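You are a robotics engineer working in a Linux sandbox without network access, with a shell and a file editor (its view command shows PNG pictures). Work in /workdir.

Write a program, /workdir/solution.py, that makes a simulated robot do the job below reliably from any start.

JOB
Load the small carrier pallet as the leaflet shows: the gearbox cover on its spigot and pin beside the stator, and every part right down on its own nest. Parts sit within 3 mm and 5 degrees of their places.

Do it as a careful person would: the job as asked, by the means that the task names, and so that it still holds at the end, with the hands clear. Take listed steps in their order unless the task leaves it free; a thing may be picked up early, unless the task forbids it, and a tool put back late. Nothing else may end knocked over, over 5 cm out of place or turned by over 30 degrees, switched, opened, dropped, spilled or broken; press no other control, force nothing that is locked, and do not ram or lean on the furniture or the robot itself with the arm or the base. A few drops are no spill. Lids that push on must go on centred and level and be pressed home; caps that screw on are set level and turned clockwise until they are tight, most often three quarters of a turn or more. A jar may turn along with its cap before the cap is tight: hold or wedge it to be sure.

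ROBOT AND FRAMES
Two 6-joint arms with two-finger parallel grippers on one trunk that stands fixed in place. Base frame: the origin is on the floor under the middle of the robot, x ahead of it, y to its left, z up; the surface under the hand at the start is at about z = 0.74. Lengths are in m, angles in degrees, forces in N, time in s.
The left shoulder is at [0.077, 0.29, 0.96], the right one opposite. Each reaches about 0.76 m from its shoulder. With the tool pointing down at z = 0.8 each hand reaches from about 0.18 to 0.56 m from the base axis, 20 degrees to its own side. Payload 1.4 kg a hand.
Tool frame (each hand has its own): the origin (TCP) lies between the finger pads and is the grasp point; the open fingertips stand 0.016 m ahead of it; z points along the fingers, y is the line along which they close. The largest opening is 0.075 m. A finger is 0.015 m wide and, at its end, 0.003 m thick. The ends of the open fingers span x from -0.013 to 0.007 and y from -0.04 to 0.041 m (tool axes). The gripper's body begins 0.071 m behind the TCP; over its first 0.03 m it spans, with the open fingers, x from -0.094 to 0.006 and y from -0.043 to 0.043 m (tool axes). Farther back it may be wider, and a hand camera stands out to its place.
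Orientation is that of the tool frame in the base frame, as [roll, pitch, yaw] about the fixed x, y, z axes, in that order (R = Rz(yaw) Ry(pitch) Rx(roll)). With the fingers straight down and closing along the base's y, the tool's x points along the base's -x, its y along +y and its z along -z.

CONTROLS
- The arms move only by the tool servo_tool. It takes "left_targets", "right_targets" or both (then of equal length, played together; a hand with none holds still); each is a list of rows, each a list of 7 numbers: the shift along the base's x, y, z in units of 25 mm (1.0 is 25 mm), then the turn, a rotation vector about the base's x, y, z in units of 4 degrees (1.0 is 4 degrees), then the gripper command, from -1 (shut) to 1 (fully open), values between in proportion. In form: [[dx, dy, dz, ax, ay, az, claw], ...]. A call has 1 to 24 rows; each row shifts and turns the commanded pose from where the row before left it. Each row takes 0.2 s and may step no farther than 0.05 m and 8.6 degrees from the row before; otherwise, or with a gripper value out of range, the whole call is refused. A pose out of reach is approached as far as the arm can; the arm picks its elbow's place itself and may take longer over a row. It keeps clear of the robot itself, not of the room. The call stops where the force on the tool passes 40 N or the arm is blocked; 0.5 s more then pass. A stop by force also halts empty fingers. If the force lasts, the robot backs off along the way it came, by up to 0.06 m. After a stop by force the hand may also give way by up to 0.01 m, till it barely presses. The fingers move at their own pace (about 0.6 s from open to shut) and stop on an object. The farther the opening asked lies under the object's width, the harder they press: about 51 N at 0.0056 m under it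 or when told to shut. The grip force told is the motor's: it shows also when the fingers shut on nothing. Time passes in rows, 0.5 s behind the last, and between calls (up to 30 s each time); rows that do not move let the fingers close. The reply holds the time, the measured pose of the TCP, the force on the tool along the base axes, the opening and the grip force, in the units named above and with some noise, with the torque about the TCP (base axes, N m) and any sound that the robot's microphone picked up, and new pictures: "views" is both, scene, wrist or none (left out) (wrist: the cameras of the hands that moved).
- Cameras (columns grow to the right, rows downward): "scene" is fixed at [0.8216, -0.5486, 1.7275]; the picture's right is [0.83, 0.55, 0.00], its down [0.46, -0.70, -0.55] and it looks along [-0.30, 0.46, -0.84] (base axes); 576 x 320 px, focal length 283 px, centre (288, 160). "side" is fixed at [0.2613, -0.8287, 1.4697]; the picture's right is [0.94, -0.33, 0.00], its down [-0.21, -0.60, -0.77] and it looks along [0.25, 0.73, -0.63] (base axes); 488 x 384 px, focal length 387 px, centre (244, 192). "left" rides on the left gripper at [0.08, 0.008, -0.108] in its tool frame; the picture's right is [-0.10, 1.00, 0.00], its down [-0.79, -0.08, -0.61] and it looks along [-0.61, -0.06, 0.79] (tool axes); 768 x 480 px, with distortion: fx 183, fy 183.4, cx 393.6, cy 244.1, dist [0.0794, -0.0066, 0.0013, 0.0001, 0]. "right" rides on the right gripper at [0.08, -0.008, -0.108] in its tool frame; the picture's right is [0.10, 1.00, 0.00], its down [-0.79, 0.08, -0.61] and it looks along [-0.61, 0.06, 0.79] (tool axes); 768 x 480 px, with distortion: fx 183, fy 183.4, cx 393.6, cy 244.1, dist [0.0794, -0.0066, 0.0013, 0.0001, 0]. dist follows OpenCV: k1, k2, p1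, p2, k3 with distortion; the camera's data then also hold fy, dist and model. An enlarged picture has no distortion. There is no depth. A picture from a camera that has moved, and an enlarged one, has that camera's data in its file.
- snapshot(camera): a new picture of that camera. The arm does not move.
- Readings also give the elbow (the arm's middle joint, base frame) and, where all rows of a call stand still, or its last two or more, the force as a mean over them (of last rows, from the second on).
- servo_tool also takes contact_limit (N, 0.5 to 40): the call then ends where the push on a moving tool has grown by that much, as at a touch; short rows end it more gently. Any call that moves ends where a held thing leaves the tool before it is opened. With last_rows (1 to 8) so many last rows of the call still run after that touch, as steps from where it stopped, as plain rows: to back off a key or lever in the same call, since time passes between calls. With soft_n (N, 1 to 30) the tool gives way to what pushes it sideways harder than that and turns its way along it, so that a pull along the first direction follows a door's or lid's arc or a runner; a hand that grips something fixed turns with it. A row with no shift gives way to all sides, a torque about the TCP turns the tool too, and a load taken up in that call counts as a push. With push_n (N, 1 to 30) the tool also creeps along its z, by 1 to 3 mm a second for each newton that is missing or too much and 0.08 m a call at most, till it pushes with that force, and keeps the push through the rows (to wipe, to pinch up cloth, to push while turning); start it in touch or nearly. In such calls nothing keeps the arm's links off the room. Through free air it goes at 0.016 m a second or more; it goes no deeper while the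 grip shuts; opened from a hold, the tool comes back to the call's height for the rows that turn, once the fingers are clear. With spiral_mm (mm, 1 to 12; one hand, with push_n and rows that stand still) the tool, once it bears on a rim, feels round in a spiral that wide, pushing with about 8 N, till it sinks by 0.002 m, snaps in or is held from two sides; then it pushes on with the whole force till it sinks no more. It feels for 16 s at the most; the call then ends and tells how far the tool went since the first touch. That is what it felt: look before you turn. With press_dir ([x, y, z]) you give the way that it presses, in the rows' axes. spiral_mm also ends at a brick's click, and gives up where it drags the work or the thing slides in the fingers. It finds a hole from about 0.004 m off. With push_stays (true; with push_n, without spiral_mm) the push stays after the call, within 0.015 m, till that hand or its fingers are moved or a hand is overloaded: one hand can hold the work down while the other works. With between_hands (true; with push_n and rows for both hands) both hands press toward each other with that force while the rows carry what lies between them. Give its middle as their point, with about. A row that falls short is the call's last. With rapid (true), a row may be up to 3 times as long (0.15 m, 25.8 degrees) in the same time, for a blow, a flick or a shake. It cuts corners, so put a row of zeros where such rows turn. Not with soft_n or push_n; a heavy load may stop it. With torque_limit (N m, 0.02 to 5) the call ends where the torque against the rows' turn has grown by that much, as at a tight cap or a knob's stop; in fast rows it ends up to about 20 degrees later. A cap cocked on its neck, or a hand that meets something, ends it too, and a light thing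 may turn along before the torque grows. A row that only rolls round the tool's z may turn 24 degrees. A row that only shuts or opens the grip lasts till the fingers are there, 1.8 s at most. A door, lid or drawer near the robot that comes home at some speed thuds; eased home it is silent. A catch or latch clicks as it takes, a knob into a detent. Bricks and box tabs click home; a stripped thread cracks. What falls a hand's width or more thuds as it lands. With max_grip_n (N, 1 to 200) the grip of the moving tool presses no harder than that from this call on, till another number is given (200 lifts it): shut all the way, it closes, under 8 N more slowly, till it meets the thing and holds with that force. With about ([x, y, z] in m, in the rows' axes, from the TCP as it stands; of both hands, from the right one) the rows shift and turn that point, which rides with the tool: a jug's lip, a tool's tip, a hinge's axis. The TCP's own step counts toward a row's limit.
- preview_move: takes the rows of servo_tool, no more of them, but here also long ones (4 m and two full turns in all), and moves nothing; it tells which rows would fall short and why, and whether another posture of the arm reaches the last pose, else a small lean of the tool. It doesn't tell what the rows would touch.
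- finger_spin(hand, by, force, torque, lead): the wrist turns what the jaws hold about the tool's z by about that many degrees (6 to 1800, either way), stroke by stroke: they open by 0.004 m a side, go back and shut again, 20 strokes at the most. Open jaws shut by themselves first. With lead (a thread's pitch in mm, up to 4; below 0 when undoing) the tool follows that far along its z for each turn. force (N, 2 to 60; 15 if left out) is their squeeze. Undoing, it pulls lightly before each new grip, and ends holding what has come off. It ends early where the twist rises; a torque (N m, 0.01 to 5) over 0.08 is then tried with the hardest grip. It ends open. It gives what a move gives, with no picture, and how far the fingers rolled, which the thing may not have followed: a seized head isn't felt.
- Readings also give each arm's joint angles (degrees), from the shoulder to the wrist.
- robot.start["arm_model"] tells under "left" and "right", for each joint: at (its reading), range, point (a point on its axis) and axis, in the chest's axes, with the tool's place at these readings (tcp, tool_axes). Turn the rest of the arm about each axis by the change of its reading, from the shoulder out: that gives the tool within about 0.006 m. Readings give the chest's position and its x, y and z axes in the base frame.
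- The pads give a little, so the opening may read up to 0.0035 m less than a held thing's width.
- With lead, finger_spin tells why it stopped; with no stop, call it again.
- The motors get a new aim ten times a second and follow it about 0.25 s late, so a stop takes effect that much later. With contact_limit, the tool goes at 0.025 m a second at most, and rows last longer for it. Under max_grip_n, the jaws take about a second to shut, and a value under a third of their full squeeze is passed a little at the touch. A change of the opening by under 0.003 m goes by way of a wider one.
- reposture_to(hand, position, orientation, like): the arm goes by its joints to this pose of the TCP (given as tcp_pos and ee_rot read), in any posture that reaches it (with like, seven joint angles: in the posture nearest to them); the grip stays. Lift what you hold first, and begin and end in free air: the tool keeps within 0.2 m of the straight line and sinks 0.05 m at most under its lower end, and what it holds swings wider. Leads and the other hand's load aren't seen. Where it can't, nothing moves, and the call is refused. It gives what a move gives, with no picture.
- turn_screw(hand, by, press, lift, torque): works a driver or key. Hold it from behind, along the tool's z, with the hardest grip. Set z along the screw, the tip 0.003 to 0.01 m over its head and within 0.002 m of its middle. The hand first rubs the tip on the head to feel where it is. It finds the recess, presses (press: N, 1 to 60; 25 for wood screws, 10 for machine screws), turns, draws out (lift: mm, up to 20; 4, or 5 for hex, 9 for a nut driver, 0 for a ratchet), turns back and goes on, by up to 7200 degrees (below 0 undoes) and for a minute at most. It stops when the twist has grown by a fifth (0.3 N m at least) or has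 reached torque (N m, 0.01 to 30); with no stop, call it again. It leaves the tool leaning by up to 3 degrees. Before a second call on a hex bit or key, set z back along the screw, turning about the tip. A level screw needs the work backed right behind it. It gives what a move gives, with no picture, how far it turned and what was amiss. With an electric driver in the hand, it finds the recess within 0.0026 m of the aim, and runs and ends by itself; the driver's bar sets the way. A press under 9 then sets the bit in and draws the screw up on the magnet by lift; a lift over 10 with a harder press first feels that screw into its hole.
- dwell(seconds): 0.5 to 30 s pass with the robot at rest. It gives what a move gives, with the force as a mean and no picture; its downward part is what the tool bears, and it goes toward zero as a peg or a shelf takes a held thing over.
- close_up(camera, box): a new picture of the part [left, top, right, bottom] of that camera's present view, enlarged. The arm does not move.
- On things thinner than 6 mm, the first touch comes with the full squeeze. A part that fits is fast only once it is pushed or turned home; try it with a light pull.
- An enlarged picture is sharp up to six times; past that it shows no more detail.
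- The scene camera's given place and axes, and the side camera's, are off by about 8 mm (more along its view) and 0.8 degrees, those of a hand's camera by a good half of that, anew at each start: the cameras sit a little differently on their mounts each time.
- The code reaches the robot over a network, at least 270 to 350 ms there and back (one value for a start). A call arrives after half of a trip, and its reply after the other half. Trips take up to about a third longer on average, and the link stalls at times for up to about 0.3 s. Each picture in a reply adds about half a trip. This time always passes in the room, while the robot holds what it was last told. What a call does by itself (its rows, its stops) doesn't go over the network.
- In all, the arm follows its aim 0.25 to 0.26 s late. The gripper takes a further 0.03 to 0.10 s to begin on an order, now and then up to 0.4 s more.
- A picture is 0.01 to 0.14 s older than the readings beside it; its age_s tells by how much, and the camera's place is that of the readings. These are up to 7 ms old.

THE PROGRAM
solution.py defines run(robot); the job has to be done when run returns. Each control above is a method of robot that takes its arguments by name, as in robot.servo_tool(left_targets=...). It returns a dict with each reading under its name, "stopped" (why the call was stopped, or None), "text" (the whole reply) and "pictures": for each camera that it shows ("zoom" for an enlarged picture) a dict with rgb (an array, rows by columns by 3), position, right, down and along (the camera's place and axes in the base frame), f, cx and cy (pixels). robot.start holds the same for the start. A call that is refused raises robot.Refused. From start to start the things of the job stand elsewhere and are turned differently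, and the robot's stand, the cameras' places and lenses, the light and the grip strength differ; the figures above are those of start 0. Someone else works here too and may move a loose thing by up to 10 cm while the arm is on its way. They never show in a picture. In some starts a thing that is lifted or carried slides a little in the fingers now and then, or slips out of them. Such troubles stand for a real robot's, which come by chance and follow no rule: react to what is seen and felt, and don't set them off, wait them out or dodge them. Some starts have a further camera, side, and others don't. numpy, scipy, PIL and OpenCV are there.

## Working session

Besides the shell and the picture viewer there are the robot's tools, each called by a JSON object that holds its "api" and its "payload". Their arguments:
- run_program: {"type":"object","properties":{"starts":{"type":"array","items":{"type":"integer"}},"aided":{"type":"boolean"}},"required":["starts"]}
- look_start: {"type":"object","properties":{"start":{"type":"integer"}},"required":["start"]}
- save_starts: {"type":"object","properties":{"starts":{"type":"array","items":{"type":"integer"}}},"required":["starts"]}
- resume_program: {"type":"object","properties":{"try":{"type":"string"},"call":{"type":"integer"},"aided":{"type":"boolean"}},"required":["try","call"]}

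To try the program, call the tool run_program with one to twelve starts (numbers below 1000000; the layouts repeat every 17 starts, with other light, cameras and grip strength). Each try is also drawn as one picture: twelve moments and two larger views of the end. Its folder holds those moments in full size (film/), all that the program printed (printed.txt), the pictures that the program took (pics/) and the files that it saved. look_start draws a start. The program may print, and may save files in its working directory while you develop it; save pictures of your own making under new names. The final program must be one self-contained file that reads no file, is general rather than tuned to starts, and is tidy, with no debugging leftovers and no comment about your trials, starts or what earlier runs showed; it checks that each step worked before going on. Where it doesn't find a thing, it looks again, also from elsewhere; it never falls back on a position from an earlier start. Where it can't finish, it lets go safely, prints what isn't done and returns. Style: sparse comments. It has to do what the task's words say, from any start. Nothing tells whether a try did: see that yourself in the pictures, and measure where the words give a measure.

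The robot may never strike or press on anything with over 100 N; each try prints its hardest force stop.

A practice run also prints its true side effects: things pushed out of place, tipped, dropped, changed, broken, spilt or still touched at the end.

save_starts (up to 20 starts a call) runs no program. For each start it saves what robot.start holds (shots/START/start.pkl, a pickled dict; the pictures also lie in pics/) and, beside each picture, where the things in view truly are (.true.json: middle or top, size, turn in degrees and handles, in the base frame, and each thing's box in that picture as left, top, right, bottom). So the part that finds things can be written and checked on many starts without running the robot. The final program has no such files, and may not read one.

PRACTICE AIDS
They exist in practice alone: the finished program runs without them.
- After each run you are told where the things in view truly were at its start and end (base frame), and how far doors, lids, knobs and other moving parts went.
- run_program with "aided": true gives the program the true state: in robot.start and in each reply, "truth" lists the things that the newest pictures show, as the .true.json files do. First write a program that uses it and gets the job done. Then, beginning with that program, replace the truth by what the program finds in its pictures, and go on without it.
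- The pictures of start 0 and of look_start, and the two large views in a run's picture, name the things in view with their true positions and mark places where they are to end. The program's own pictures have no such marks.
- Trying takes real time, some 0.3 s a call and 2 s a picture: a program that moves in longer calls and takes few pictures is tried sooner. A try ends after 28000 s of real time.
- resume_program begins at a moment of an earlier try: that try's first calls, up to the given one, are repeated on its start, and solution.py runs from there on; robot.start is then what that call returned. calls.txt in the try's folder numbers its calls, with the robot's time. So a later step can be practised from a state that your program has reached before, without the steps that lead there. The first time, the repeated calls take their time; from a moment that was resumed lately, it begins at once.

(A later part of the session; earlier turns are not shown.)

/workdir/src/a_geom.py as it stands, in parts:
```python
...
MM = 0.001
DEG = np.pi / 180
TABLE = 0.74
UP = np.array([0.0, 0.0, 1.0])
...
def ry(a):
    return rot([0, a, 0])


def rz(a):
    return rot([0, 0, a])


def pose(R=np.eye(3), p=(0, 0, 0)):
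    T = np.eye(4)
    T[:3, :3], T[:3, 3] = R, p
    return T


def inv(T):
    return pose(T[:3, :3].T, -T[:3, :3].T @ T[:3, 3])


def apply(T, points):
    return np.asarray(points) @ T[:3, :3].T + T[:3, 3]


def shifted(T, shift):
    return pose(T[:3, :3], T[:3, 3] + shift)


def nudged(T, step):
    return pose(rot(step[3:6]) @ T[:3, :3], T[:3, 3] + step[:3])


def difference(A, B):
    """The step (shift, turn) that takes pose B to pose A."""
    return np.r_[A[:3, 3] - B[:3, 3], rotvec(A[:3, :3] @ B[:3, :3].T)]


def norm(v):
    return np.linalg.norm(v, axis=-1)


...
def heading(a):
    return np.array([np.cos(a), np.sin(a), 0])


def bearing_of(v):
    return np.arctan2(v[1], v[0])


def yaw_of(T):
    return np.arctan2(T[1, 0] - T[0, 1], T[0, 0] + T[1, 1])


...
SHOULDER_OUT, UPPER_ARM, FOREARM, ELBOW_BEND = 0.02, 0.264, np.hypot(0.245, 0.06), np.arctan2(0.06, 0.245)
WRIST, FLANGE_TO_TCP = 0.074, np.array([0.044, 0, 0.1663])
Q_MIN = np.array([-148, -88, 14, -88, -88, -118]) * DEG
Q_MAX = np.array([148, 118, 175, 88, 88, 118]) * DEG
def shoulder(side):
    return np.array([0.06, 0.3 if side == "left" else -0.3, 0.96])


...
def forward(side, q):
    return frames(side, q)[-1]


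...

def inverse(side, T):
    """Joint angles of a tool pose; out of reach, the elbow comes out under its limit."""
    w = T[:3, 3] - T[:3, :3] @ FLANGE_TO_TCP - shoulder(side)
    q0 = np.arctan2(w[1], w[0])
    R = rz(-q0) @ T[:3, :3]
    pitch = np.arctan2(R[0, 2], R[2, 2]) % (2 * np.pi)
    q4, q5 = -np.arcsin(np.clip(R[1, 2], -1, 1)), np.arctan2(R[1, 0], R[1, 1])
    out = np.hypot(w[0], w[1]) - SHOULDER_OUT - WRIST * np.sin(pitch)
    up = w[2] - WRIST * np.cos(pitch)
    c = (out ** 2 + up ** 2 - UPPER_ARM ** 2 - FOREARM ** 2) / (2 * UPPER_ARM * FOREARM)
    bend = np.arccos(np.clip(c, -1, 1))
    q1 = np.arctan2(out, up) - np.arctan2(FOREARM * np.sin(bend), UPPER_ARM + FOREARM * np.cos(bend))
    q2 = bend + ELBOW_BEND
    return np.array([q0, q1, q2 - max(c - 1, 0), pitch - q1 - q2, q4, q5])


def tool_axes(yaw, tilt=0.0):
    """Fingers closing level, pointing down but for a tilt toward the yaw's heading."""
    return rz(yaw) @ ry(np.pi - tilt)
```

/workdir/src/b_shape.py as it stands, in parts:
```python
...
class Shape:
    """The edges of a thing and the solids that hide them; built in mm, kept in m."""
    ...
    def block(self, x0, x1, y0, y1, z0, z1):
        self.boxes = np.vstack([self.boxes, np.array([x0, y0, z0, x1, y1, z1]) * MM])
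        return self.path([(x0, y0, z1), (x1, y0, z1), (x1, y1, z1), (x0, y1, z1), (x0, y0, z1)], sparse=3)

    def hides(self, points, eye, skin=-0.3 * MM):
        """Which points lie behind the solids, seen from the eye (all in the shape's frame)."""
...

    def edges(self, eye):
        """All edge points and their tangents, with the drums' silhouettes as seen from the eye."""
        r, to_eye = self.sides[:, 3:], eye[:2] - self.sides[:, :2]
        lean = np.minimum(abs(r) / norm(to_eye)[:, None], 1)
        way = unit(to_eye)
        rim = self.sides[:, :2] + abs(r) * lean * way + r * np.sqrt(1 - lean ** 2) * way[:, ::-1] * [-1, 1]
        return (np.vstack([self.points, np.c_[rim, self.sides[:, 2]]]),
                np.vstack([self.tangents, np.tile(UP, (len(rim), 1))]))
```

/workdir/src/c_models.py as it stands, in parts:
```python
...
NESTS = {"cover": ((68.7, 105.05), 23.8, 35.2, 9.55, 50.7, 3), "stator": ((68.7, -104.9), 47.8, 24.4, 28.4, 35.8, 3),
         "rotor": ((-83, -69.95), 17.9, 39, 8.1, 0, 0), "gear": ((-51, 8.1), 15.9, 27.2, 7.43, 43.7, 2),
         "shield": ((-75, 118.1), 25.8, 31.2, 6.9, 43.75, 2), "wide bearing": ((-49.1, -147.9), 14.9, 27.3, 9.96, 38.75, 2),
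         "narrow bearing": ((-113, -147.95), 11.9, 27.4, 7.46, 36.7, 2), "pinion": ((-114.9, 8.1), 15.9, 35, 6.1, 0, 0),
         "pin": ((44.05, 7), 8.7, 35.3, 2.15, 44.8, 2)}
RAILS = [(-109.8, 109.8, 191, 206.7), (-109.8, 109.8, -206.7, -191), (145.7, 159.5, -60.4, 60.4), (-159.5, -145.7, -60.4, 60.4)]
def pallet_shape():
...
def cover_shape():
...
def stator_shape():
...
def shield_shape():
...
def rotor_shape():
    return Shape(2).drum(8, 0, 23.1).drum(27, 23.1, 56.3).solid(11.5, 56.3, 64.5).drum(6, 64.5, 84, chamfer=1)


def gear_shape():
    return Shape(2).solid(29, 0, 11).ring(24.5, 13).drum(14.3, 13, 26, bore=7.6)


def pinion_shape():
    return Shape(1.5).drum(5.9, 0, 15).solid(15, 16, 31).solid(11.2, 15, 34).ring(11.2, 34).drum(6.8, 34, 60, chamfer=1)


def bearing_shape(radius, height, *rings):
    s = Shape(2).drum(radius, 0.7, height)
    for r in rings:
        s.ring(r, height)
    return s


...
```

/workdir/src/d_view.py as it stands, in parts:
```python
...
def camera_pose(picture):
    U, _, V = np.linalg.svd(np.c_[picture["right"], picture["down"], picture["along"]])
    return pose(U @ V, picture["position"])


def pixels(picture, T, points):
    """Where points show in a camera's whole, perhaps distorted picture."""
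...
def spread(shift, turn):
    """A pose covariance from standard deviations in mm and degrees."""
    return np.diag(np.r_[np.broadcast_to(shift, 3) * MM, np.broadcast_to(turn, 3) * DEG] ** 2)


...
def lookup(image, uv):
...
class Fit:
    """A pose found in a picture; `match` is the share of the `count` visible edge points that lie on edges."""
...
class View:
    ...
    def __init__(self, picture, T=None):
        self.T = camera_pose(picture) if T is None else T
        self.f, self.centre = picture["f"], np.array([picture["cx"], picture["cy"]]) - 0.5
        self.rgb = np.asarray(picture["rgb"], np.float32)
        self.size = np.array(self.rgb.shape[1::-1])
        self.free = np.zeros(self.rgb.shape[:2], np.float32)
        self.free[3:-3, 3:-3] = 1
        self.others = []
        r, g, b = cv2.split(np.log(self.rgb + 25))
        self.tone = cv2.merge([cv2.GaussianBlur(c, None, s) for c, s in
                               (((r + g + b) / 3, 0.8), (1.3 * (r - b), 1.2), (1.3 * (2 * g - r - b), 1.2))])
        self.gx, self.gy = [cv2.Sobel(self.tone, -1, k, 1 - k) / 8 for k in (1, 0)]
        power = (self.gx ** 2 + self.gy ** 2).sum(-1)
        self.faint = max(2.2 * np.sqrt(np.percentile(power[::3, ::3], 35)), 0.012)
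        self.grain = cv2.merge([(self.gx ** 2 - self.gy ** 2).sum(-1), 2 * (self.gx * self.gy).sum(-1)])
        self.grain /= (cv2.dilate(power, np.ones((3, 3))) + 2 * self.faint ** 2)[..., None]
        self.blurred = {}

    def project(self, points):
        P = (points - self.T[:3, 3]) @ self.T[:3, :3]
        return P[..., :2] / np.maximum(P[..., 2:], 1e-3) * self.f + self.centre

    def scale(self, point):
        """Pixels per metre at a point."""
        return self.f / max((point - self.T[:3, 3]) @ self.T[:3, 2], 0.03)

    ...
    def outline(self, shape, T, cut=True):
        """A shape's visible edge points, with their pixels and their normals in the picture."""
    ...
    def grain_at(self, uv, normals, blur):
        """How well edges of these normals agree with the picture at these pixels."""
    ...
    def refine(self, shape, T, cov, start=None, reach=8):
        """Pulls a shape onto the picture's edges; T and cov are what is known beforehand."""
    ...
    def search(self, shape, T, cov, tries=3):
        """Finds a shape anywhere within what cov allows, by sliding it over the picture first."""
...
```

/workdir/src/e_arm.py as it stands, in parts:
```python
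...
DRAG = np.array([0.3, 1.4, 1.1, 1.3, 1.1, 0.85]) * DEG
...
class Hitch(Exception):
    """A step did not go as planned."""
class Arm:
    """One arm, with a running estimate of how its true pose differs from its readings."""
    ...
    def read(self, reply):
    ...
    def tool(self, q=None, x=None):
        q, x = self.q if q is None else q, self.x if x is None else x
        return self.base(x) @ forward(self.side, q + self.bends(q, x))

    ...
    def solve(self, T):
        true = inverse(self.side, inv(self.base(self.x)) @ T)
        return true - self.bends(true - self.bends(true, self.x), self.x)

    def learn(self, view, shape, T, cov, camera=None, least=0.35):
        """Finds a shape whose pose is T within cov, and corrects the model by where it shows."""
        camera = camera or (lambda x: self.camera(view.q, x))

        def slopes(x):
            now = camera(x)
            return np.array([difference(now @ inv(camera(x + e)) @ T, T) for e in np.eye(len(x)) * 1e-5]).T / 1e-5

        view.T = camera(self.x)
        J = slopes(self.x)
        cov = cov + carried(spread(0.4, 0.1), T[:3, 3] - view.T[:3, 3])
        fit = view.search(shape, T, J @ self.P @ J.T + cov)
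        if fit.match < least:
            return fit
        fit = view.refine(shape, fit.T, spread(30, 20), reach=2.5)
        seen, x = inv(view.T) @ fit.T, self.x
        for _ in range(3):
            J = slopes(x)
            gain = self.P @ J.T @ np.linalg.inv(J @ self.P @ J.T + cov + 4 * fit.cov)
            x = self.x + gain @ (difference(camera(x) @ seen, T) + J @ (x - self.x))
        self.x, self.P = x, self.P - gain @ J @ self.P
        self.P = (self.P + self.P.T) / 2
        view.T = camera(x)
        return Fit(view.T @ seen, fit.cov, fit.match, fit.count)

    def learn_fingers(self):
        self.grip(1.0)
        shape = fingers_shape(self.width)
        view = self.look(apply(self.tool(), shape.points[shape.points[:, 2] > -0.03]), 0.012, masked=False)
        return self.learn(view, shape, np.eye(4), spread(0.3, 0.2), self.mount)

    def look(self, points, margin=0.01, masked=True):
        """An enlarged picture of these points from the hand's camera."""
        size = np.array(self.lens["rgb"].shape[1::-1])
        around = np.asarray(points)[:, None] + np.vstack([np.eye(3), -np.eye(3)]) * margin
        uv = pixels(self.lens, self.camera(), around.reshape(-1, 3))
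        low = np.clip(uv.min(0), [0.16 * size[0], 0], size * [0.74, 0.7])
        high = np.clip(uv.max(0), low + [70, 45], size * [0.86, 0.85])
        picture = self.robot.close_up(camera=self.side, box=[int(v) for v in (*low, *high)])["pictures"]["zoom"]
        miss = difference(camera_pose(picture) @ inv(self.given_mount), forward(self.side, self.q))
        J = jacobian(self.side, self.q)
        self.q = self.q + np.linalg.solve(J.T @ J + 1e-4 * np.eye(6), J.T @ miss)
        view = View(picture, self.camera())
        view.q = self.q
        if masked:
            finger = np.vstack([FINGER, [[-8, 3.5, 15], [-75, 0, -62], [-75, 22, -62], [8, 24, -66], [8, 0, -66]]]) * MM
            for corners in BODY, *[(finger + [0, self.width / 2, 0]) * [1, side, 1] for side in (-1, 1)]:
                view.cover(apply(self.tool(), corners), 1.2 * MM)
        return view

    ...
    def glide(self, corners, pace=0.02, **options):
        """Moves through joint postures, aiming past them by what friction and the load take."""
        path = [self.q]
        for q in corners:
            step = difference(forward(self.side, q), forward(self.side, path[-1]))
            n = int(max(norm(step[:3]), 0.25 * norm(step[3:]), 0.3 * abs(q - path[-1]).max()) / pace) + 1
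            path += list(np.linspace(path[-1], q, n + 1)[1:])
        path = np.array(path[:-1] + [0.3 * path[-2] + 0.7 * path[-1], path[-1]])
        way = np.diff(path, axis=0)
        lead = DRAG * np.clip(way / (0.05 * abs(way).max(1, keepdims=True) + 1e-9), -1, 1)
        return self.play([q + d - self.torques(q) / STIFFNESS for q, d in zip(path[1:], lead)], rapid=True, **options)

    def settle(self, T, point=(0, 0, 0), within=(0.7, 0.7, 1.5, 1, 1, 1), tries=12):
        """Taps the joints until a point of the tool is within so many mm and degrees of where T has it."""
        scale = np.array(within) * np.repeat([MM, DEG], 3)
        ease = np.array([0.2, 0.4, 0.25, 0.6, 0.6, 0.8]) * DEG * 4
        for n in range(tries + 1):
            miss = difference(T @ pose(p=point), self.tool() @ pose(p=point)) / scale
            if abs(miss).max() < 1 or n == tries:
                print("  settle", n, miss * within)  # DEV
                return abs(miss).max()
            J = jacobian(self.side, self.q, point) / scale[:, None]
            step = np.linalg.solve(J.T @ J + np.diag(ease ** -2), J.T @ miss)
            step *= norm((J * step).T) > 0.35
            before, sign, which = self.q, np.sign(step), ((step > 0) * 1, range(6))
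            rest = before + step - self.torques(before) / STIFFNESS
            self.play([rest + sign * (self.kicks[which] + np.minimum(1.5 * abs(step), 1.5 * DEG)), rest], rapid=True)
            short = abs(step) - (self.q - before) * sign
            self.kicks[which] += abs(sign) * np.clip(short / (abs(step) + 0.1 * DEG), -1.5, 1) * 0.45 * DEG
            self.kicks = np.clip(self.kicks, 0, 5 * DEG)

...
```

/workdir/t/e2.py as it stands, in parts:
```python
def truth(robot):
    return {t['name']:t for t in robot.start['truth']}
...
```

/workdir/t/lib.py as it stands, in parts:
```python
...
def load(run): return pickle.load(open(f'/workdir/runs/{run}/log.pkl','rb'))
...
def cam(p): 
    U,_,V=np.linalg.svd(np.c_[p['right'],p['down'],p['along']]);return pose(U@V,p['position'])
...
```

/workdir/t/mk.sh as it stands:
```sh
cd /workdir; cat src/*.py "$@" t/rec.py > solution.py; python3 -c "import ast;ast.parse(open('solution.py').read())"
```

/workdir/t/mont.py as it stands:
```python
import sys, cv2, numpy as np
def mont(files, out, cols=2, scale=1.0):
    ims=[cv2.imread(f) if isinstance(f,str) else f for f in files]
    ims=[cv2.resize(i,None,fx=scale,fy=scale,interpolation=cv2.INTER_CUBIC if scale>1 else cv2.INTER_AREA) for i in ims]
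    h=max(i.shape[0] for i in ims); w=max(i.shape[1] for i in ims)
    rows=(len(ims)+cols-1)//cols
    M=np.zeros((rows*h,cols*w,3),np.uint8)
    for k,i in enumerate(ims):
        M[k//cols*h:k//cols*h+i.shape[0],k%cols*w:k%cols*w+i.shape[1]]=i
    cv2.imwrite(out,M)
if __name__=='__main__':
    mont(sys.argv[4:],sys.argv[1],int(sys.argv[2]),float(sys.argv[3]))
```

```bash
cd /workdir && cat >> src/c_models.py <<'E'


def rack_shape():
    return Shape(1).block(-18, 18, -57, 57, 0, 20).block(-15, 15, -69, 69, 0, 4).ring(7.5, 20, (0, -38)).ring(7.5, 20, (0, 38))


def leaflet_shape():
    s = Shape(50)
    for step in range(8):
        s.block(step * 20 - 12, 193, -215, 215, 0, 15 + step * 37)
    return s


class Thing:
    """Something on the table; T is its pose where known."""

    def __init__(self, name, shape, period=0):
        self.name, self.shape, self.period, self.T = name, shape, period * DEG, None
        self.height = shape.points[:, 2].max()
        self.core = shape.drums[:, 4].max() if len(shape.drums) else shape.boxes[0, 3]

    def stances(self, lying=False):
        """How it may rest on the table, about the origin."""
        if lying:
            flat = pose(ry(np.pi / 2), [-self.height / 2, 0, self.core])
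            return [pose(rz(a)) @ flat for a in np.arange(0, 360, 10) * DEG]
        return [pose(rz(a)) for a in np.arange(0, self.period or DEG, 5 * DEG)]


class Part(Thing):
    """Grips are (distance from the axis, the fingers' lowest height, width); all lengths are given in mm."""

    def __init__(self, name, shape, grips, weight, period=0, stem=0, red=0, middle=(0, 0)):
        super().__init__(name, shape, period)
        at, _, seat, _, top, _ = NESTS[name]
        self.grips, self.weight, self.stem, self.red = np.array(grips) * MM, weight, stem * MM, red * MM
        self.nest = pose(p=np.array([*at, seat - stem]) * MM)
        self.entry = (stem or top - seat) * MM
        self.middle = np.r_[np.array(middle) * MM, self.height / 2]


def kit():
    """The parts in the leaflet's order."""
    return [Part("cover", cover_shape(), [(0, 31, 40)], 2.5, period=360, middle=(-3, -20)),
            Part("stator", stator_shape(), [(41.5, 20, 30), (-41.5, 20, 30)], 4, period=360, red=36),
            Part("rotor", rotor_shape(), [(0, 32, 54), (0, 67, 12)], 2.5, stem=19),
            Part("gear", gear_shape(), [(0, 15, 28.6)], 1),
            Part("shield", shield_shape(), [(0, 20, 30.2)], 1.2, period=360),
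            Part("wide bearing", bearing_shape(23.5, 14, 19.6, 14.2, 10.3), [(0, 3, 47)], 1, red=17),
            Part("narrow bearing", bearing_shape(17.5, 11, 14.6, 10.7, 7.7), [(0, 2.5, 35)], 0.5, red=12.6),
            Part("pinion", pinion_shape(), [(0, 39, 13.6), (0, 18, 30)], 0.8, stem=15)]
E
cat > src/f_find.py <<'E'


# ------------------------------------------------------------------ finding

def grid(x0, x1, y0, y1, pitch):
    x, y = np.meshgrid(np.arange(x0, x1, pitch), np.arange(y0, y1, pitch))
    return np.stack([x, y, 0 * x], -1)


def levelled(T, z=TABLE):
    return pose(rz(yaw_of(T)), [*T[:2, 3], z])


def rails_pose(pictures):
    """Roughly where the pallet's yellow rails are, from pairs of a picture and its camera's pose."""
    pitch = 0.005
    plane = grid(-0.3, 1.2, -1.1, 1.1, pitch) + UP * (TABLE + 0.012)
    yellow = np.zeros(plane.shape[:2], np.float32)
    for picture, T in pictures:
        r, g, b = cv2.split(np.log(np.asarray(picture["rgb"], np.float32) + 10))
        mask = (np.minimum(r, g) - b > 0.5) & (abs(r - g - 0.15) < 0.3) & (r > 4.4)
        yellow += lookup(mask.astype(np.float32), pixels(picture, T, plane))
    yellow = np.sqrt(cv2.GaussianBlur(yellow, None, 2))
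    best = (-1, None)
    for yaw in np.arange(-90, 90, 3) * DEG:
        x, y, _ = np.moveaxis(grid(-0.27, 0.271, -0.27, 0.271, pitch) @ rz(yaw) / MM, -1, 0)
        rails = sum((x > a) & (x < b) & (y > c) & (y < d) for a, b, c, d in RAILS).astype(np.float32)
        rails = cv2.GaussianBlur(rails, None, 2) - cv2.GaussianBlur(rails, None, 8)
        score = cv2.filter2D(yellow, -1, rails / abs(rails).sum())
        if score.max() > best[0]:
            best = (score.max(), levelled(pose(rz(yaw), plane.reshape(-1, 3)[score.argmax()])))
    return best[1]


def looks_right(view, thing, T):
    """Whether the colours fit: seals and windings are red, and a shaft's end is not."""
    def redness(radius, z):
        ring = np.array([radius * heading(a) + z * UP for a in np.arange(0, 360, 15) * DEG])
        uv = view.project(apply(T, ring))
        r, g, _ = np.log(lookup(view.rgb, uv)[lookup(view.free, uv) > 0.5] + 10).T
        return np.percentile(r - g, 65) - view.cast if len(r) else np.nan

    red = getattr(thing, "red", 0)
    if red:
        return not redness(red, thing.height) < 0.3
    return not redness(0.75 * thing.core, 0.6 * thing.height) > 0.5


def detect(view, thing, places, stances):
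    """The best fit of a thing in one of these stances at one of these places."""
    size = view.scale(places.mean(0)) * thing.core
    busy = cv2.blur(view.busy, (int(1.6 * size) + 1,) * 2)
    middles = places + UP * (stances[0][2, 3] or thing.height * 0.6)
    keep = lookup(busy * view.free, view.project(middles)) > (0.6 if thing.core > 0.04 else 0.3)
    for shape, T in view.others:
        keep[keep] = ~shape.hides(apply(inv(T), middles[keep]), apply(inv(T), view.T[:3, 3]))
    places, found = places[keep], []
    cells = np.floor(places[:, 0] / 0.08) * 1000 + np.floor(places[:, 1] / 0.08)
    for cell in np.unique(cells):
        here = places[cells == cell]
        centre = here.mean(0)
        for stance in stances:
            points, _, normals = view.outline(thing.shape, shifted(stance, centre), cut=False)
            thin = slice(None, None, len(points) // 140 + 1)
            uv = view.project(points[thin] + (here - centre)[:, None])
            score = view.grain_at(uv, normals[thin], view.scale(centre) * (2 if len(stances) > 1 else 1.2) * MM).mean(1)
            found.append((score.max(), shifted(stance, here[score.argmax()])))
    best = Fit(None, None)
    for _, T in sorted(found, key=lambda pair: -pair[0])[:6]:
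        fit = view.refine(thing.shape, T, spread((6, 6, 3), (1, 1, 4) if T[2, 2] > 0.5 else 4), reach=4)
        whole = len(view.outline(thing.shape, fit.T, cut=False)[0])
        fit.match *= min(fit.count / whole / 0.6, 1) * looks_right(view, thing, fit.T)
        best = max(best, fit, key=lambda f: f.match)
    return best
E
python3 - <<'E'
s=open('/workdir/src/d_view.py').read()
s=s.replace('''        self.blurred = {}
''','''        self.busy = cv2.morphologyEx((power > (2 * self.faint) ** 2).astype(np.float32), cv2.MORPH_CLOSE, np.ones((7, 7)))
        self.cast = np.median((r - g)[::4, ::4])
        self.blurred = {}
''')
open('/workdir/src/d_view.py','w').write(s)
s=open('/workdir/src/e_arm.py').read()
s=s.replace("        view.q = self.q\n","        view.q, view.picture = self.q, picture\n")
open('/workdir/src/e_arm.py','w').write(s)
E
cat > t/an7.py <<'E'
exec(open('/workdir/t/lib.py').read())
import json
for d in sorted(glob.glob('shots/*')):
    st=pickle.load(open(d+'/start.pkl','rb'));th={}
    for f in glob.glob(d+'/pics/*.true.json'):
        for t in json.load(open(f))['things']: th[t['name']]=t
    t=th['small carrier pallet'];o=[]
    for cams in(('left','right','scene'),('left','right')):
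        T=rails_pose([(st['pictures'][c],cam(st['pictures'][c])) for c in cams]);o+=[*((T[:2,3]-t['centre'][:2])*1000),yaw_of(T)/DEG-t['yaw']-90]
    print(d[6:],np.round(o).astype(int),end='; ')
E
time python3 t/an7.py
```

```text
0 [-10  10  -3 -10 -30  -9]; 1 [ -5  10   0 -10  15   0]; 10 [ -5 -10   0   0 -10   0]; 1003 [-10  20   3  -5 -25  -3]; 1004 [-10  20   3  -5  20   0]; 1006 [ 30 -10  -3  30 -15  -3]; 1007 [-3  7 -3 -3  7 -3]; 1009 [0 5 0 5 5 3]; 11 [  0   0   3   0 -15  -3]; 12 [10 10 -3  5 15 -3]; 13 [  0 -20  -3   0 -20  -3]; 14 [ 5  0  3 10 -5  3]; 15 [ 20  35   0 -15 -20  -9]; 16 [-15  -5   0 -10  -5   0]; 17 [   0    0    0 -365   -5  -90]; 2 [-10   0  -3 -20   0  -6]; 20 [ 30 -10  -3  30 -10  -3]; 21 [-3 12 -3 -3 12 -3]; 23 [ 5  5 -3 10 10  3]; 3 [ 30   0   0  35 -15  -3]; 37 [ 30 -10  -3  30 -10  -3]; 38 [-13  -3  -3  -8   7  -3]; 4 [-23  -3  -3   2  27  -3]; 40 [-5  5 -3  5 10  3]; 5 [-15 -10   0  -5   0   0]; 500001 [ 10   5   6  15 -10   0]; 500002 [-15 -20  -3 -20 -25  -6]; 6 [ 5 -5 -3 10  0  3]; 7 [ -5 -35  -6  55   0 -84]; 8 [-15  20   3 -20  25   3]; 9 [ -5  -5  -3 -15   0   0]; 999999 [-20  20   0 -20  15  -3]; 
real	0m35.042s
user	0m34.609s
sys	0m0.652s
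```

```bash
cd /workdir && python3 - <<'E'
s=open('/workdir/src/a_geom.py').read()
a=s.index('def inverse(');b=s.index('def tool_axes')
s=s[:a]+'''def inverse(side, T):
    """Joint angles of one or many tool poses; out of reach, the elbow comes out under its limit."""
    x, y, z = np.moveaxis(T[..., :3, 3] - T[..., :3, :3] @ FLANGE_TO_TCP - shoulder(side), -1, 0)
    q0 = np.arctan2(y, x)
    c, s = np.cos(q0)[..., None], np.sin(q0)[..., None]
    ahead, across = c * T[..., 0, :] + s * T[..., 1, :], c * T[..., 1, :] - s * T[..., 0, :]
    pitch = np.arctan2(ahead[..., 2], T[..., 2, 2]) % (2 * np.pi)
    q4, q5 = -np.arcsin(np.clip(across[..., 2], -1, 1)), np.arctan2(across[..., 0], across[..., 1])
    out, up = np.hypot(x, y) - SHOULDER_OUT - WRIST * np.sin(pitch), z - WRIST * np.cos(pitch)
    c = (out ** 2 + up ** 2 - UPPER_ARM ** 2 - FOREARM ** 2) / (2 * UPPER_ARM * FOREARM)
    bend = np.arccos(np.clip(c, -1, 1))
    q1 = np.arctan2(out, up) - np.arctan2(FOREARM * np.sin(bend), UPPER_ARM + FOREARM * np.cos(bend))
    q2 = bend + ELBOW_BEND
    return np.stack([q0, q1, q2 - np.maximum(c - 1, 0), pitch - q1 - q2, q4, q5], -1)


'''+s[b:]
open('/workdir/src/a_geom.py','w').write(s)
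s=open('/workdir/src/b_shape.py').read()
s=s.replace('''    def edges(self''','''    def distance(self, points):
        """How far points lie outside the solids."""
        P, D, B = points[:, None], self.drums, self.boxes
        out = np.hypot(P[..., 0] - D[:, 0], P[..., 1] - D[:, 1]) - D[:, 4]
        over = np.maximum(P[..., 2] - D[:, 3], D[:, 2] - P[..., 2])
        gaps = [norm(np.maximum(g, 0)) + np.minimum(g.max(-1), 0)
                for g in (np.stack([out, over], -1), np.maximum(B[:, :3] - P, P - B[:, 3:]))]
        return np.hstack(gaps).min(1)

    def skin(self):
        """Points on the outside of the drums."""
        points = np.array([[x, y, z] + r * heading(a) for x, y, z0, z1, r, _ in self.drums for z in (z0, z1)
                           for a in np.linspace(0, 2 * np.pi, int(np.clip(r / 0.002, 3, 18)), endpoint=False)])
        return points[self.distance(points + UP * 1e-4) > -5e-5]

    def edges(self''')
open('/workdir/src/b_shape.py','w').write(s)
s=open('/workdir/src/e_arm.py').read()
s=s.replace('''        lead = DRAG * np.clip(way / (0.05 * abs(way).max(1, keepdims=True) + 1e-9), -1, 1)
''','''        lead = DRAG * np.clip(way / (0.05 * abs(way).max(1, keepdims=True) + 1e-9), -1, [1, 0.4, 0.6, 1, 1, 1])
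''')
s=s.replace('''    def settle(self''','''    def slide(self, T, pace=0.008):
        """Moves the tool in a straight line."""
        start = self.tool()
        step = difference(T, start)
        shares = np.linspace(0, 1, int(norm(step[:3]) / 0.025) + 2)[1:]
        return self.glide([self.posture(nudged(start, step * share)) for share in shares], pace)

    def settle(self''')
s=s.replace('''    def learn(self''','''    def posture(self, T):
        return np.clip(self.solve(T), Q_MIN + 2 * DEG, Q_MAX - 2 * DEG)

    def learn(self''',1)
open('/workdir/src/e_arm.py','w').write(s)
E
cat > src/g_plan.py <<'E'


# ----------------------------------------------------------------- planning

PINCH = np.array([0, 0, 10]) * MM
TILTS, TURNS = np.arange(-45, 70, 5) * DEG, np.arange(0, 360, 5) * DEG
GAPE = 18 * MM


def hand_spheres(width):
    finger = np.array([(7, 1.5, 15.5), (-8, 2, 15), (8, 4, 0), (8, 6.4, -14), (8, 13, -31), (8, 21, -50), (8, 0, -23),
                       (8, 0, -45), (-21, 2, 0), (-34, 2, -16), (-48, 2, -32), (-66, 2, -52), (-14, 10, -30), (-25, 16, -50)])
    fingers = [(x, side * (y + width / 2 / MM), z, 0) for side in (-1, 1) for x, y, z in finger]
    body = [(x, y, -79, 12) for x in (-86, -58, -30, -2) for y in (-36, -12, 12, 36)] + [(-2, y, -97, 12) for y in (-30, 0, 30)]
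    rest = [(-44, 0, -130, 38), (-44, 0, -170, 38), (15, 0, -140, 14), (40, 0, -135, 12), (65, 0, -128, 12), (88, 0, -118, 21)]
    return np.array(fingers + body + rest) * MM


def clearance(poses, spheres, obstacles):
    """How far spheres carried at each of these poses stay from the obstacles and the table."""
    points = np.einsum("nij,mj->nmi", poses[:, :3, :3], spheres[:, :3]) + poses[:, None, :3, 3]
    gaps = np.minimum(points[..., 2] - TABLE + 0.01 * (spheres[:, 3] == 0), 0.1)
    for shape, T in obstacles:
        local = apply(inv(T), points)
        near = ((local > shape.points.min(0) - [0.06, 0.06, 0.3]) & (local < shape.points.max(0) + 0.06)).all(-1)
        gaps[near] = np.minimum(gaps[near], shape.distance(local[near]))
    return (gaps - spheres[:, 3]).min(1)


def grasp_pose(part, grip, tilt):
    """The tool's pose in the part's frame."""
    offset, lowest, _ = grip
    ahead = 0
    if offset:
        depth = part.height - lowest - 0.007 * np.clip((tilt / DEG - 40) / 15, 0, 1)
        lowest, ahead = part.height - depth, 0.5 * depth * np.tan(tilt) - 0.006 * np.sin(tilt)
    z = lowest + 0.007 * abs(np.sin(tilt)) + 0.006 * np.cos(tilt)
    return pose(tool_axes(0, tilt), [ahead, offset, z]) @ pose(p=-PINCH)


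class Grasps:
    """All ways to hold a part, by grip, tilt and turn."""

    def __init__(self, part):
        turns = np.array([pose(rz(a)) for a in TURNS])
        self.part = part
        self.poses = np.array([[turns @ grasp_pose(part, grip, tilt) for tilt in TILTS] for grip in part.grips])
        hand = hand_spheres(0)
        gap = clearance(pose(p=2 * UP) @ self.poses.reshape(-1, 4, 4), hand[hand[:, 3] > 0], [(part.shape, pose(p=2 * UP))])
        self.allowed = gap.reshape(self.poses.shape[:3]) > 0.003
        self.allowed[:, TILTS < -25 * DEG] &= bool(part.stem)

    def costs(self, arm, T, obstacles):
        """How awkward each grasp is with the part at T; infinite where it is impossible."""
        tools = T @ self.poses
        typical = np.array([0, 55, 55, 50, 0, 0]) * DEG
        q = inverse(arm.side, inv(arm.base(arm.x)) @ tools) - arm.bends(typical, arm.x)
        room = np.minimum(q - Q_MIN, Q_MAX - q) / DEG
        cost = ((np.array([8, 8, 18, 8, 8, 8]) / np.maximum(room, 1)) ** 2).sum(-1)
        cost += (q[..., 5] / 3) ** 2 + (q[..., 4] / 1.2) ** 2 + (TILTS[:, None] / np.where(TILTS < 0, 0.4, 0.7)[:, None]) ** 2
        cost[(room.min(-1) < 4) | ~self.allowed] = np.inf
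        for k, (offset, _, width) in enumerate(self.part.grips):
            fine = np.isfinite(cost[k])
            gap = clearance(tools[k][fine], hand_spheres(min(width + GAPE, 0.075)), obstacles)
            cost[k][fine] += np.where(gap > 0.002, (0.012 / np.maximum(gap, 0.002)) ** 2, np.inf) + (0 if offset else k)
        return cost


def best_of(costs):
    index = np.unravel_index(costs.argmin(), costs.shape)
    return costs[index], index


def any_turn(costs):
    """The costs with the part turned by each of TURNS, along a new first axis."""
    return np.array([np.roll(costs, -k, -1) for k in range(len(TURNS))])
E
cat > src/h_job.py <<'E'


# ------------------------------------------------------------------ the job

class Job:
    def __init__(self, robot):
        self.robot = robot
        self.arms = [Arm(robot, side) for side in ("left", "right")]
        self.parts = kit()
        self.pallet, self.leaflet = Thing("pallet", pallet_shape()), Thing("leaflet", leaflet_shape())
        self.rack = Thing("rack", rack_shape(), period=180)
        self.working = self.held = self.hold = None

    def scenery(self, *without):
        things = [self.pallet, self.leaflet, self.rack, *self.parts]
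        return [(t.shape, t.T) for t in things if t.T is not None and t not in (self.held, *without)]

    # Getting about.

    def park(self, arm):
        rest = np.array([55 if arm.side == "left" else -55, -5, 90, 80, 0, 0]) * DEG
        self.travel(arm, rest)

    def use(self, arm):
        if self.working not in (arm, None):
            self.park(self.working)
        self.working = arm

    def travel(self, arm, goal):
        """Takes the lowest way to a posture that keeps clear of everything."""
        def via(q, height, inward):
            T = arm.tool(q)
            return arm.posture(shifted(T, UP * max(TABLE + height - T[2, 3], 0) - heading(q[0]) * inward))

        spheres = hand_spheres(arm.width)
        if self.held:
            skin = apply(self.hold, self.held.shape.skin())
            spheres = np.vstack([spheres, np.c_[skin, np.full(len(skin), MM)]])
        ways = []
        for height in 0, 0.1, 0.13, 0.16, 0.2, 0.26:
            first, last = via(arm.q, height, 0), via(goal, height, 0)
            for inward in 0, 0.06, 0.14:
                corners = [first, via(first, 0, inward), via(last, 0, inward), last] if inward else [first, last]
                corners = np.array([arm.q, *corners, goal])
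                corners = corners[np.r_[True, norm(np.diff(corners, axis=0))[1:] > 0.01, True]]
                path = np.vstack([np.linspace(a, b, int(abs(b - a).max() / 0.04) + 2)[1:] for a, b in zip(corners, corners[1:])])
                base, bends = arm.base(arm.x), arm.bends(goal, arm.x)
                gaps = clearance(np.array([base @ forward(arm.side, q + bends) for q in path]), spheres, self.scenery())
                ways.append(((np.maximum(0.03 - gaps, 0) ** 3).sum() / 0.01 ** 3 + 20 * (height + inward), gaps.min(), corners[1:]))
        _, gap, corners = min(ways, key=lambda way: way[0])
        if gap < 0.01: print("  travel gap %.0f" % (gap / MM), len(corners))  # DEV
        arm.glide(corners, 0.02 if self.held else 0.03)

    def overlook(self, point, arm=None, distance=0.36, swing=0.0):
        """Holds a camera over a point, as steeply as the reach allows."""
        arm = arm or min(self.arms, key=lambda a: norm(point - shoulder(a.side)) - 0.05 * (a is self.working))
        self.use(arm)
        yaw = bearing_of(point - shoulder(arm.side)) + swing
        for slant in np.r_[10, 0, -10, -20, 15:80:5] * DEG:
            eye, R = point + distance * (UP * np.cos(slant) - heading(yaw) * np.sin(slant)), tool_axes(yaw, slant - 8 * DEG)
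            q = arm.solve(pose(R, eye - R @ arm.given_mount[:3, 3]))
            if (q > Q_MIN + 8 * DEG).all() and (q < Q_MAX - 3 * DEG).all():
                arm.claw = -0.9
                self.travel(arm, q)
                return arm
        return self.overlook(point - 0.1 * heading(yaw - swing), arm, distance)

    # Finding things.

    def look(self, arm, points, margin):
        view = arm.look(points, margin)
        view.others = [(shape, T) for shape, T in self.scenery(self.leaflet)]
        if self.held:
            view.others.append((self.held.shape, arm.tool() @ self.hold))
        return view

    def calibrate(self, arm):
        view = self.look(arm, apply(self.pallet.T, self.pallet.shape.points[::20]), 0.02)
        fit = arm.learn(view, self.pallet.shape, self.pallet.T, spread(0.01, 0.01))
        show("pallet", view, self.pallet, fit, self.pallet.T)  # DEV
        return fit.match > 0.45

    def find_pallet(self):
        pictures = [(p, camera_pose(p)) for p in self.robot.start["pictures"].values()]
        for arm in self.arms:
            for swing in 0, 0.3, -0.3, 0.6, -0.6:
                rough = rails_pose(pictures) if self.pallet.T is None else self.pallet.T
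                self.overlook(rough[:3, 3], arm, 0.4, swing)
                view = arm.look(apply(rough, self.pallet.shape.points[::20]), 0.05)
                pictures.append((view.picture, view.T))
                doubt = spread((20, 20, 0.01), (0.01, 0.01, 4)) if self.pallet.T is None else spread(0.01, 0.01)
                fit = arm.learn(view, self.pallet.shape, rough, doubt, least=0.5)
                show("pallet", view, self.pallet, fit, rough)  # DEV
                if fit.match > 0.5:
                    break
            else:
                raise Hitch("the pallet was not found")
            if self.pallet.T is None:
                self.pallet.T = levelled(fit.T)
                self.leaflet.T = self.pallet.T @ pose(p=[0.18, 0, 0])
                arm.learn(view, self.pallet.shape, self.pallet.T, spread(0.01, 0.01))

    def seek(self, arm, view, thing, places):
        """Looks for a thing in a wide picture and makes sure of it in a close one."""
        for lying in (False, True) if getattr(thing, "stem", 0) else (False,):
            stances = thing.stances(lying)
            step = 2 if len(stances) > 1 else 1
            view.others = self.scenery()
            fit = detect(view, thing, places[::step, ::step].reshape(-1, 3), stances)
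            if fit.match > 0.4:
                close = self.look(arm, apply(fit.T, thing.shape.points[::5]), 0.02)
                fine = close.search(thing.shape, fit.T, spread(3, 4 if lying else (1, 1, 3)))
                show("seek %.2f" % fit.match, close, thing, fine, fit.T)  # DEV
                if fine.match > 0.5 and looks_right(close, thing, fine.T):
                    thing.T = fine.T if lying else levelled(fine.T)
                    return

    def survey(self):
        places = apply(self.pallet.T, grid(-0.42, 0.36, -0.66, 0.66, 0.0018))
        for spot in (0.1, -0.4), (-0.18, -0.42), (-0.24, -0.1), (-0.18, 0.38), (0.1, 0.38):
            point = apply(self.pallet.T, [*spot, 0])
            arm = self.overlook(point)
            self.calibrate(arm)
            view = self.look(arm, [point], 0.2)
            self.robot.extra("survey", view)  # DEV
            for thing in sorted([self.rack, *self.parts], key=lambda t: -t.core - (t is self.rack)):
                if thing.T is None:
                    self.seek(arm, view, thing, places)

    def prepare(self):
        for arm in self.arms:
            self.park(arm)
            arm.learn_fingers()
        self.find_pallet()
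        self.survey()
E
cat > t/rec.py <<'E'

import pickle as _pk, time as _time
class Rec:
    def __init__(s, robot):
        s.r = robot; s.log = []; s.start = robot.start; s.Refused = robot.Refused; s.note = None; s.shown = []; s.extras = []; s.truth = {}
        s.add('start', {}, robot.start)
    def add(s, name, k, r):
        d = {a: b for a, b in r.items() if a != 'pictures'}
        for t in r.get('truth') or []: s.truth[t['name']] = t
        for p in r.get('pictures', {}).values(): p['call'] = len(s.log)
        d['pictures'] = {c: dict({a: b for a, b in p.items() if a != 'rgb'}, jpg=cv2.imencode('.jpg', np.ascontiguousarray(p['rgb'][..., ::-1]), [1, 95, cv2.IMWRITE_JPEG_SAMPLING_FACTOR, cv2.IMWRITE_JPEG_SAMPLING_FACTOR_444])[1].tobytes()) for c, p in r.get('pictures', {}).items()}
        s.log.append((name, k, d, s.note))
    def __getattr__(s, name):
        def f(**k):
            r = getattr(s.r, name)(**k); s.add(name, k, r); return r
        return f
    def extra(s, tag, view, **k):
        s.extras.append(dict(k, tag=tag, call=view.picture['call'], C=view.T.copy(), q=view.q, free=cv2.imencode('.png', view.free.astype('u1'))[1].tobytes()))
    def save(s):
        _pk.dump(s.log, open('log.pkl', 'wb')); _pk.dump(s.extras, open('extras.pkl', 'wb'))
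_U = np.repeat([MM, DEG], 3)
def show(tag, view, thing, fit, prior):
    _rec.extra(tag, view, name=thing.name, T=fit.T, prior=prior, match=fit.match, count=fit.count, cov=fit.cov)
    t = [t for n, t in _rec.truth.items() if all(w in n for w in thing.name.split()) and 'leaflet' not in n and thing.name != 'pallet']
    print('  #%d %s %s m%.2f n%d' % (view.picture['call'], tag, thing.name if tag != thing.name else '', fit.match, fit.count), difference(fit.T, prior) / _U,
          *(['truth', np.array(t[0]['centre'][:2]) * 1000, round((t[0]['foot_top_z'][0] - TABLE) * 1000), t[0]['yaw'], t[0]['tilt']] if t else []))
_run = run
def run(robot):
    global _rec
    np.set_printoptions(precision=1, suppress=True, linewidth=170)
    _rec = Rec(robot)
    import io, contextlib, traceback, re
    buf = io.StringIO(); t0 = _time.process_time()
    try:
        with contextlib.redirect_stdout(buf):
            _run(_rec)
    except Exception:
        buf.write(traceback.format_exc()); raise
    finally:
        _rec.save()
        open('out.txt', 'w').write(re.sub(r'(?<=\S) +', ' ', buf.getvalue()).replace('[ ', '[') + 'cpu %.0f\n' % (_time.process_time() - t0))
        print(buf.getvalue()[-80:])
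E
cat > t/e3.py <<'E'

def run(robot):
    job=Job(robot);job.prepare()
    for t in [job.pallet,job.rack,*job.parts]: print(t.name,None if t.T is None else (t.T[:3,3]*1000,round(yaw_of(t.T)/DEG-90)))
E
sh t/mk.sh t/e3.py
```

```text
(no output)
```

{"api": "run_program", "payload": {"starts": [3,4,6,9], "aided": true}}

```text
start 3: the program ran to its end; ended at 80 s after 37 calls; force stops 0; side effects: none; picture: runs/011_start3/film.png
truly, at the start (base frame, m): small gearbox cover middle [0.691, 0.372, 0.763], turned -20.0 degrees; small wound stator middle [0.746, -0.344, 0.762], turned -17.0 degrees; small end shield middle [0.484, 0.449, 0.756], turned 78.0 degrees; small drive gear middle [0.451, -0.288, 0.753], turned -41.0 degrees; pinion shaft middle [0.34, -0.387, 0.781], turned 93.0 degrees; finished rotor middle [0.561, -0.176, 0.768], turned -4.0 degrees; wide sealed bearing middle [0.332, -0.175, 0.747], turned 102.0 degrees; narrow sealed bearing middle [0.33, -0.398, 0.745], turned 51.0 degrees; small carrier pallet middle [0.57, 0.05, 0.766], turned -90.0 degrees
truly, at the end (base frame, m): small gearbox cover middle [0.691, 0.372, 0.763], turned -20.0 degrees; small wound stator middle [0.746, -0.344, 0.762], turned -17.0 degrees; small end shield middle [0.484, 0.449, 0.756], turned 78.0 degrees; small drive gear middle [0.451, -0.288, 0.753], turned -41.0 degrees; pinion shaft middle [0.34, -0.387, 0.781], turned 93.0 degrees; finished rotor middle [0.561, -0.176, 0.768], turned -4.0 degrees; wide sealed bearing middle [0.332, -0.175, 0.747], turned 102.0 degrees; narrow sealed bearing middle [0.33, -0.398, 0.745], turned 51.0 degrees; small carrier pallet middle [0.57, 0.05, 0.766], turned -90.0 degrees
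740. ]), -90)
narrow bearing None
pinion (array([ 342.9, -390. ,  740. ]), -90)

start 4: the program ran to its end; ended at 70 s after 34 calls; force stops 0; side effects: none; picture: runs/011_start4/film.png
truly, at the start (base frame, m): small gearbox cover middle [0.258, 0.832, 0.763], turned -178.0 degrees; small wound stator middle [0.643, 0.279, 0.762], turned -50.0 degrees; small end shield middle [0.079, 0.647, 0.756], turned -131.0 degrees; small drive gear middle [0.296, 0.135, 0.753], turned 68.0 degrees; pinion shaft middle [0.709, 0.138, 0.77], turned 57.0 degrees; finished rotor middle [0.521, 0.244, 0.782], turned 130.0 degrees; wide sealed bearing middle [0.45, -0.009, 0.747], turned -37.0 degrees; narrow sealed bearing middle [0.409, 0.087, 0.745], turned 115.0 degrees; small carrier pallet middle [0.368, 0.438, 0.766], turned -45.0 degrees; pallet leaflet middle [0.565, 0.631, 0.873], turned -42.0 degrees
truly, at the end (base frame, m): small gearbox cover middle [0.258, 0.832, 0.763], turned -178.0 degrees; small wound stator middle [0.643, 0.279, 0.762], turned -50.0 degrees; small end shield middle [0.079, 0.647, 0.756], turned -131.0 degrees; small drive gear middle [0.296, 0.135, 0.753], turned 68.0 degrees; pinion shaft middle [0.709, 0.138, 0.77], turned 57.0 degrees; finished rotor middle [0.521, 0.244, 0.782], turned 130.0 degrees; wide sealed bearing middle [0.45, -0.009, 0.747], turned -37.0 degrees; narrow sealed bearing middle [0.409, 0.087, 0.745], turned 115.0 degrees; small carrier pallet middle [0.368, 0.438, 0.766], turned -45.0 degrees; pallet leaflet middle [0.565, 0.631, 0.873], turned -42.0 degrees
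.6, 740. ]), -90)
shield None
wide bearing None
narrow bearing None
pinion None

start 6: the program ran to its end; ended at 92 s after 42 calls; force stops 1, the hardest at 40 N; side effects: none; picture: runs/011_start6/film.png
truly, at the start (base frame, m): small gearbox cover middle [0.68, 0.312, 0.763], turned 9.0 degrees; small wound stator middle [0.723, -0.399, 0.762], turned -82.0 degrees; small end shield middle [0.426, 0.239, 0.756], turned 62.0 degrees; small drive gear middle [0.313, -0.269, 0.753], turned 67.0 degrees; pinion shaft middle [0.281, -0.371, 0.77], turned -24.0 degrees; finished rotor middle [0.453, -0.366, 0.766], turned 91.0 degrees; wide sealed bearing middle [0.521, -0.532, 0.747], turned -68.0 degrees; narrow sealed bearing middle [0.413, -0.285, 0.745], turned -148.0 degrees; small carrier pallet middle [0.57, -0.05, 0.766], turned -90.0 degrees
truly, at the end (base frame, m): small gearbox cover middle [0.68, 0.312, 0.763], turned 9.0 degrees; small wound stator middle [0.723, -0.399, 0.762], turned -82.0 degrees; small end shield middle [0.426, 0.239, 0.756], turned 62.0 degrees; small drive gear middle [0.313, -0.269, 0.753], turned 67.0 degrees; pinion shaft middle [0.281, -0.371, 0.77], turned -24.0 degrees; finished rotor middle [0.453, -0.366, 0.766], turned 91.0 degrees; wide sealed bearing middle [0.521, -0.532, 0.747], turned -68.0 degrees; narrow sealed bearing middle [0.413, -0.285, 0.745], turned -148.0 degrees; small carrier pallet middle [0.57, -0.05, 0.766], turned -90.0 degrees
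y([ 414.8, -289.3,  740. ]), -90)
pinion (array([ 289.3, -700.3,  756.5]), -87)

start 9: the program ran to its end; ended at 79 s after 34 calls; force stops 0; side effects: none; picture: runs/011_start9/film.png
truly, at the start (base frame, m): small gearbox cover middle [0.625, 0.557, 0.763], turned 81.0 degrees; small wound stator middle [0.776, -0.168, 0.762], turned -171.0 degrees; small end shield middle [0.38, 0.478, 0.756], turned -170.0 degrees; small drive gear middle [0.333, 0.002, 0.753], turned -44.0 degrees; pinion shaft middle [0.501, -0.325, 0.77], turned 54.0 degrees; finished rotor middle [0.574, -0.37, 0.782], turned -95.0 degrees; wide sealed bearing middle [0.31, -0.305, 0.747], turned 119.0 degrees; narrow sealed bearing middle [0.444, -0.272, 0.745], turned -89.0 degrees; small carrier pallet middle [0.57, 0.15, 0.766], turned -90.0 degrees
truly, at the end (base frame, m): small gearbox cover middle [0.625, 0.557, 0.763], turned 81.0 degrees; small wound stator middle [0.776, -0.168, 0.762], turned -171.0 degrees; small end shield middle [0.38, 0.478, 0.756], turned -170.0 degrees; small drive gear middle [0.333, 0.002, 0.753], turned -44.0 degrees; pinion shaft middle [0.501, -0.325, 0.77], turned 54.0 degrees; finished rotor middle [0.574, -0.37, 0.782], turned -95.0 degrees; wide sealed bearing middle [0.31, -0.305, 0.747], turned 119.0 degrees; narrow sealed bearing middle [0.444, -0.272, 0.745], turned -89.0 degrees; small carrier pallet middle [0.57, 0.15, 0.766], turned -90.0 degrees; pallet leaflet middle [0.848, 0.208, 0.873], turned -91.0 degrees
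y([ 446.2, -270.8,  740. ]), -90)
pinion (array([ 497.7, -322.9,  740. ]), -90)
```

```bash
cd /workdir; cat runs/011_start3/out.txt; cut -c1-50 runs/011_start4/out.txt
```

```text
  #6 pallet m0.73 n1558 [-7.5 -2.8 -0. -0. -0. 0.6]
  #9 pallet m0.73 n1466 [0. 0. -0. 0. -0. -0.]
  #11 pallet m0.69 n469 [0.5 -0.6 0.4 -0. 0.1 -0.2]
  #13 seek 0.43 gear m0.23 n164 [-2.7 1.6 2.3 -0.7 -0.5 0. ] truth [691. 372.] 0 -20.0 0
  #14 seek 0.43 rotor m0.33 n199 [-5.6 0.5 4.8 0.1 0.1 0. ] truth [561. -176.] -13 -4.0 85
  #15 seek 0.41 rotor m0.28 n200 [2.4 0.8 -3.3 0. 1. -0.2] truth [561. -176.] -13 -4.0 85
  #16 seek 0.55 pinion m0.42 n193 [-3.5 1.4 -1.2 -1. 0.3 1.7] truth [340. -387.] 11 93.0 0
  #18 pallet m0.73 n1395 [0.2 0.4 0.1 0. -0. -0. ]
  #20 seek 0.60 rack m0.52 n230 [-2.1 -1.6 1.2 2.1 4.9 1.7]
  #21 seek 0.78 gear m0.72 n177 [-0. -0.2 0.4 -0.6 -0.6 -0.1] truth [691. 372.] 0 -20.0 0
  #22 seek 0.46 rotor m0.47 n217 [2.6 0.8 -1.3 0.5 0.2 -2.4] truth [561. -176.] -13 -4.0 85
  #23 seek 0.79 wide bearing m0.67 n260 [-0.2 -0.6 1.1 0.8 0.8 0. ] truth [332. -175.] 0 102.0 0
  #24 seek 0.55 narrow bearing m0.47 n195 [-0.2 0.1 1.8 -0.4 0.6 -0.1] truth [330. -398.] 0 51.0 0
  #25 seek 0.75 pinion m0.78 n148 [-0.1 0.1 3.3 0. 0.1 0. ] truth [340. -387.] 11 93.0 0
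  #27 pallet m0.73 n1073 [0.2 1.1 0.2 0.3 -0.1 0.1]
  #29 seek 0.66 rotor m0.57 n218 [-0.2 0.2 -0.9 0.8 0. -0.4] truth [561. -176.] -13 -4.0 85
  #32 pallet m0.72 n1410 [0.4 0.9 -0.6 0. -0.1 0.1]
  #34 seek 0.68 shield m0.62 n380 [0.8 0.3 -1.6 0. -0.1 0.1] truth [484. 449.] 0 78.0 0
  #36 pallet m0.68 n384 [-0.1 0.7 0.6 -0. 0.2 -0.1]
pallet (array([567.5, 47.2, 740. ]), -89)
rack (array([537.1, -297. , 740. ]), -89)
cover None
stator None
rotor (array([559.5, -219.3, 763.7]), -1)
gear (array([449.3, -293.1, 740. ]), -90)
shield (array([482.5, 446.4, 740. ]), 79)
wide bearing (array([332.6, -178. , 740. ]), -90)
narrow bearing None
pinion (array([342.9, -390. , 740. ]), -90)
cpu 28
  #6 pallet m0.75 n1578 [6.2 -1.5 -0. 0. 0. 0.2]
  #10 pallet m0.70 n1522 [0. -0. -0. -0. -0. 0.]
  #14 pallet m0.00 n0 [0. 0. 0. 0. 0. 0.]
  #16 seek 0.43 pinion m0.35 n140 [-0.2 1. -0. 1.5
  #18 pallet m0.00 n0 [0. 0. 0. 0. 0. 0.]
  #20 seek 0.45 pinion m0.34 n121 [2.1 -2.7 -0.4 -
  #22 pallet m0.76 n1123 [-0.7 0.3 -0.1 -0. -0. 0.
  #24 seek 0.67 gear m0.73 n176 [0.1 -0. 0.1 0.3 -
  #25 seek 0.45 rotor m0.49 n154 [4.9 1.6 -5.4 -0.
  #26 seek 0.50 pinion m0.32 n140 [-1. 3.4 8.9 0.5
  #29 pallet m0.63 n225 [-2.9 -0.7 2.4 -0.3 0.7 -0
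  #31 seek 0.47 pinion m0.27 n140 [-0.2 -0.3 2.4 0
  #33 pallet m0.53 n99 [-1. -0.4 1. -0.1 0.2 -0.3]
pallet (array([361.2, 438.5, 740. ]), -45)
rack None
cover None
stator None
rotor None
gear (array([288.8, 138.6, 740. ]), -90)
shield None
wide bearing None
narrow bearing None
pinion None
cpu 17
```

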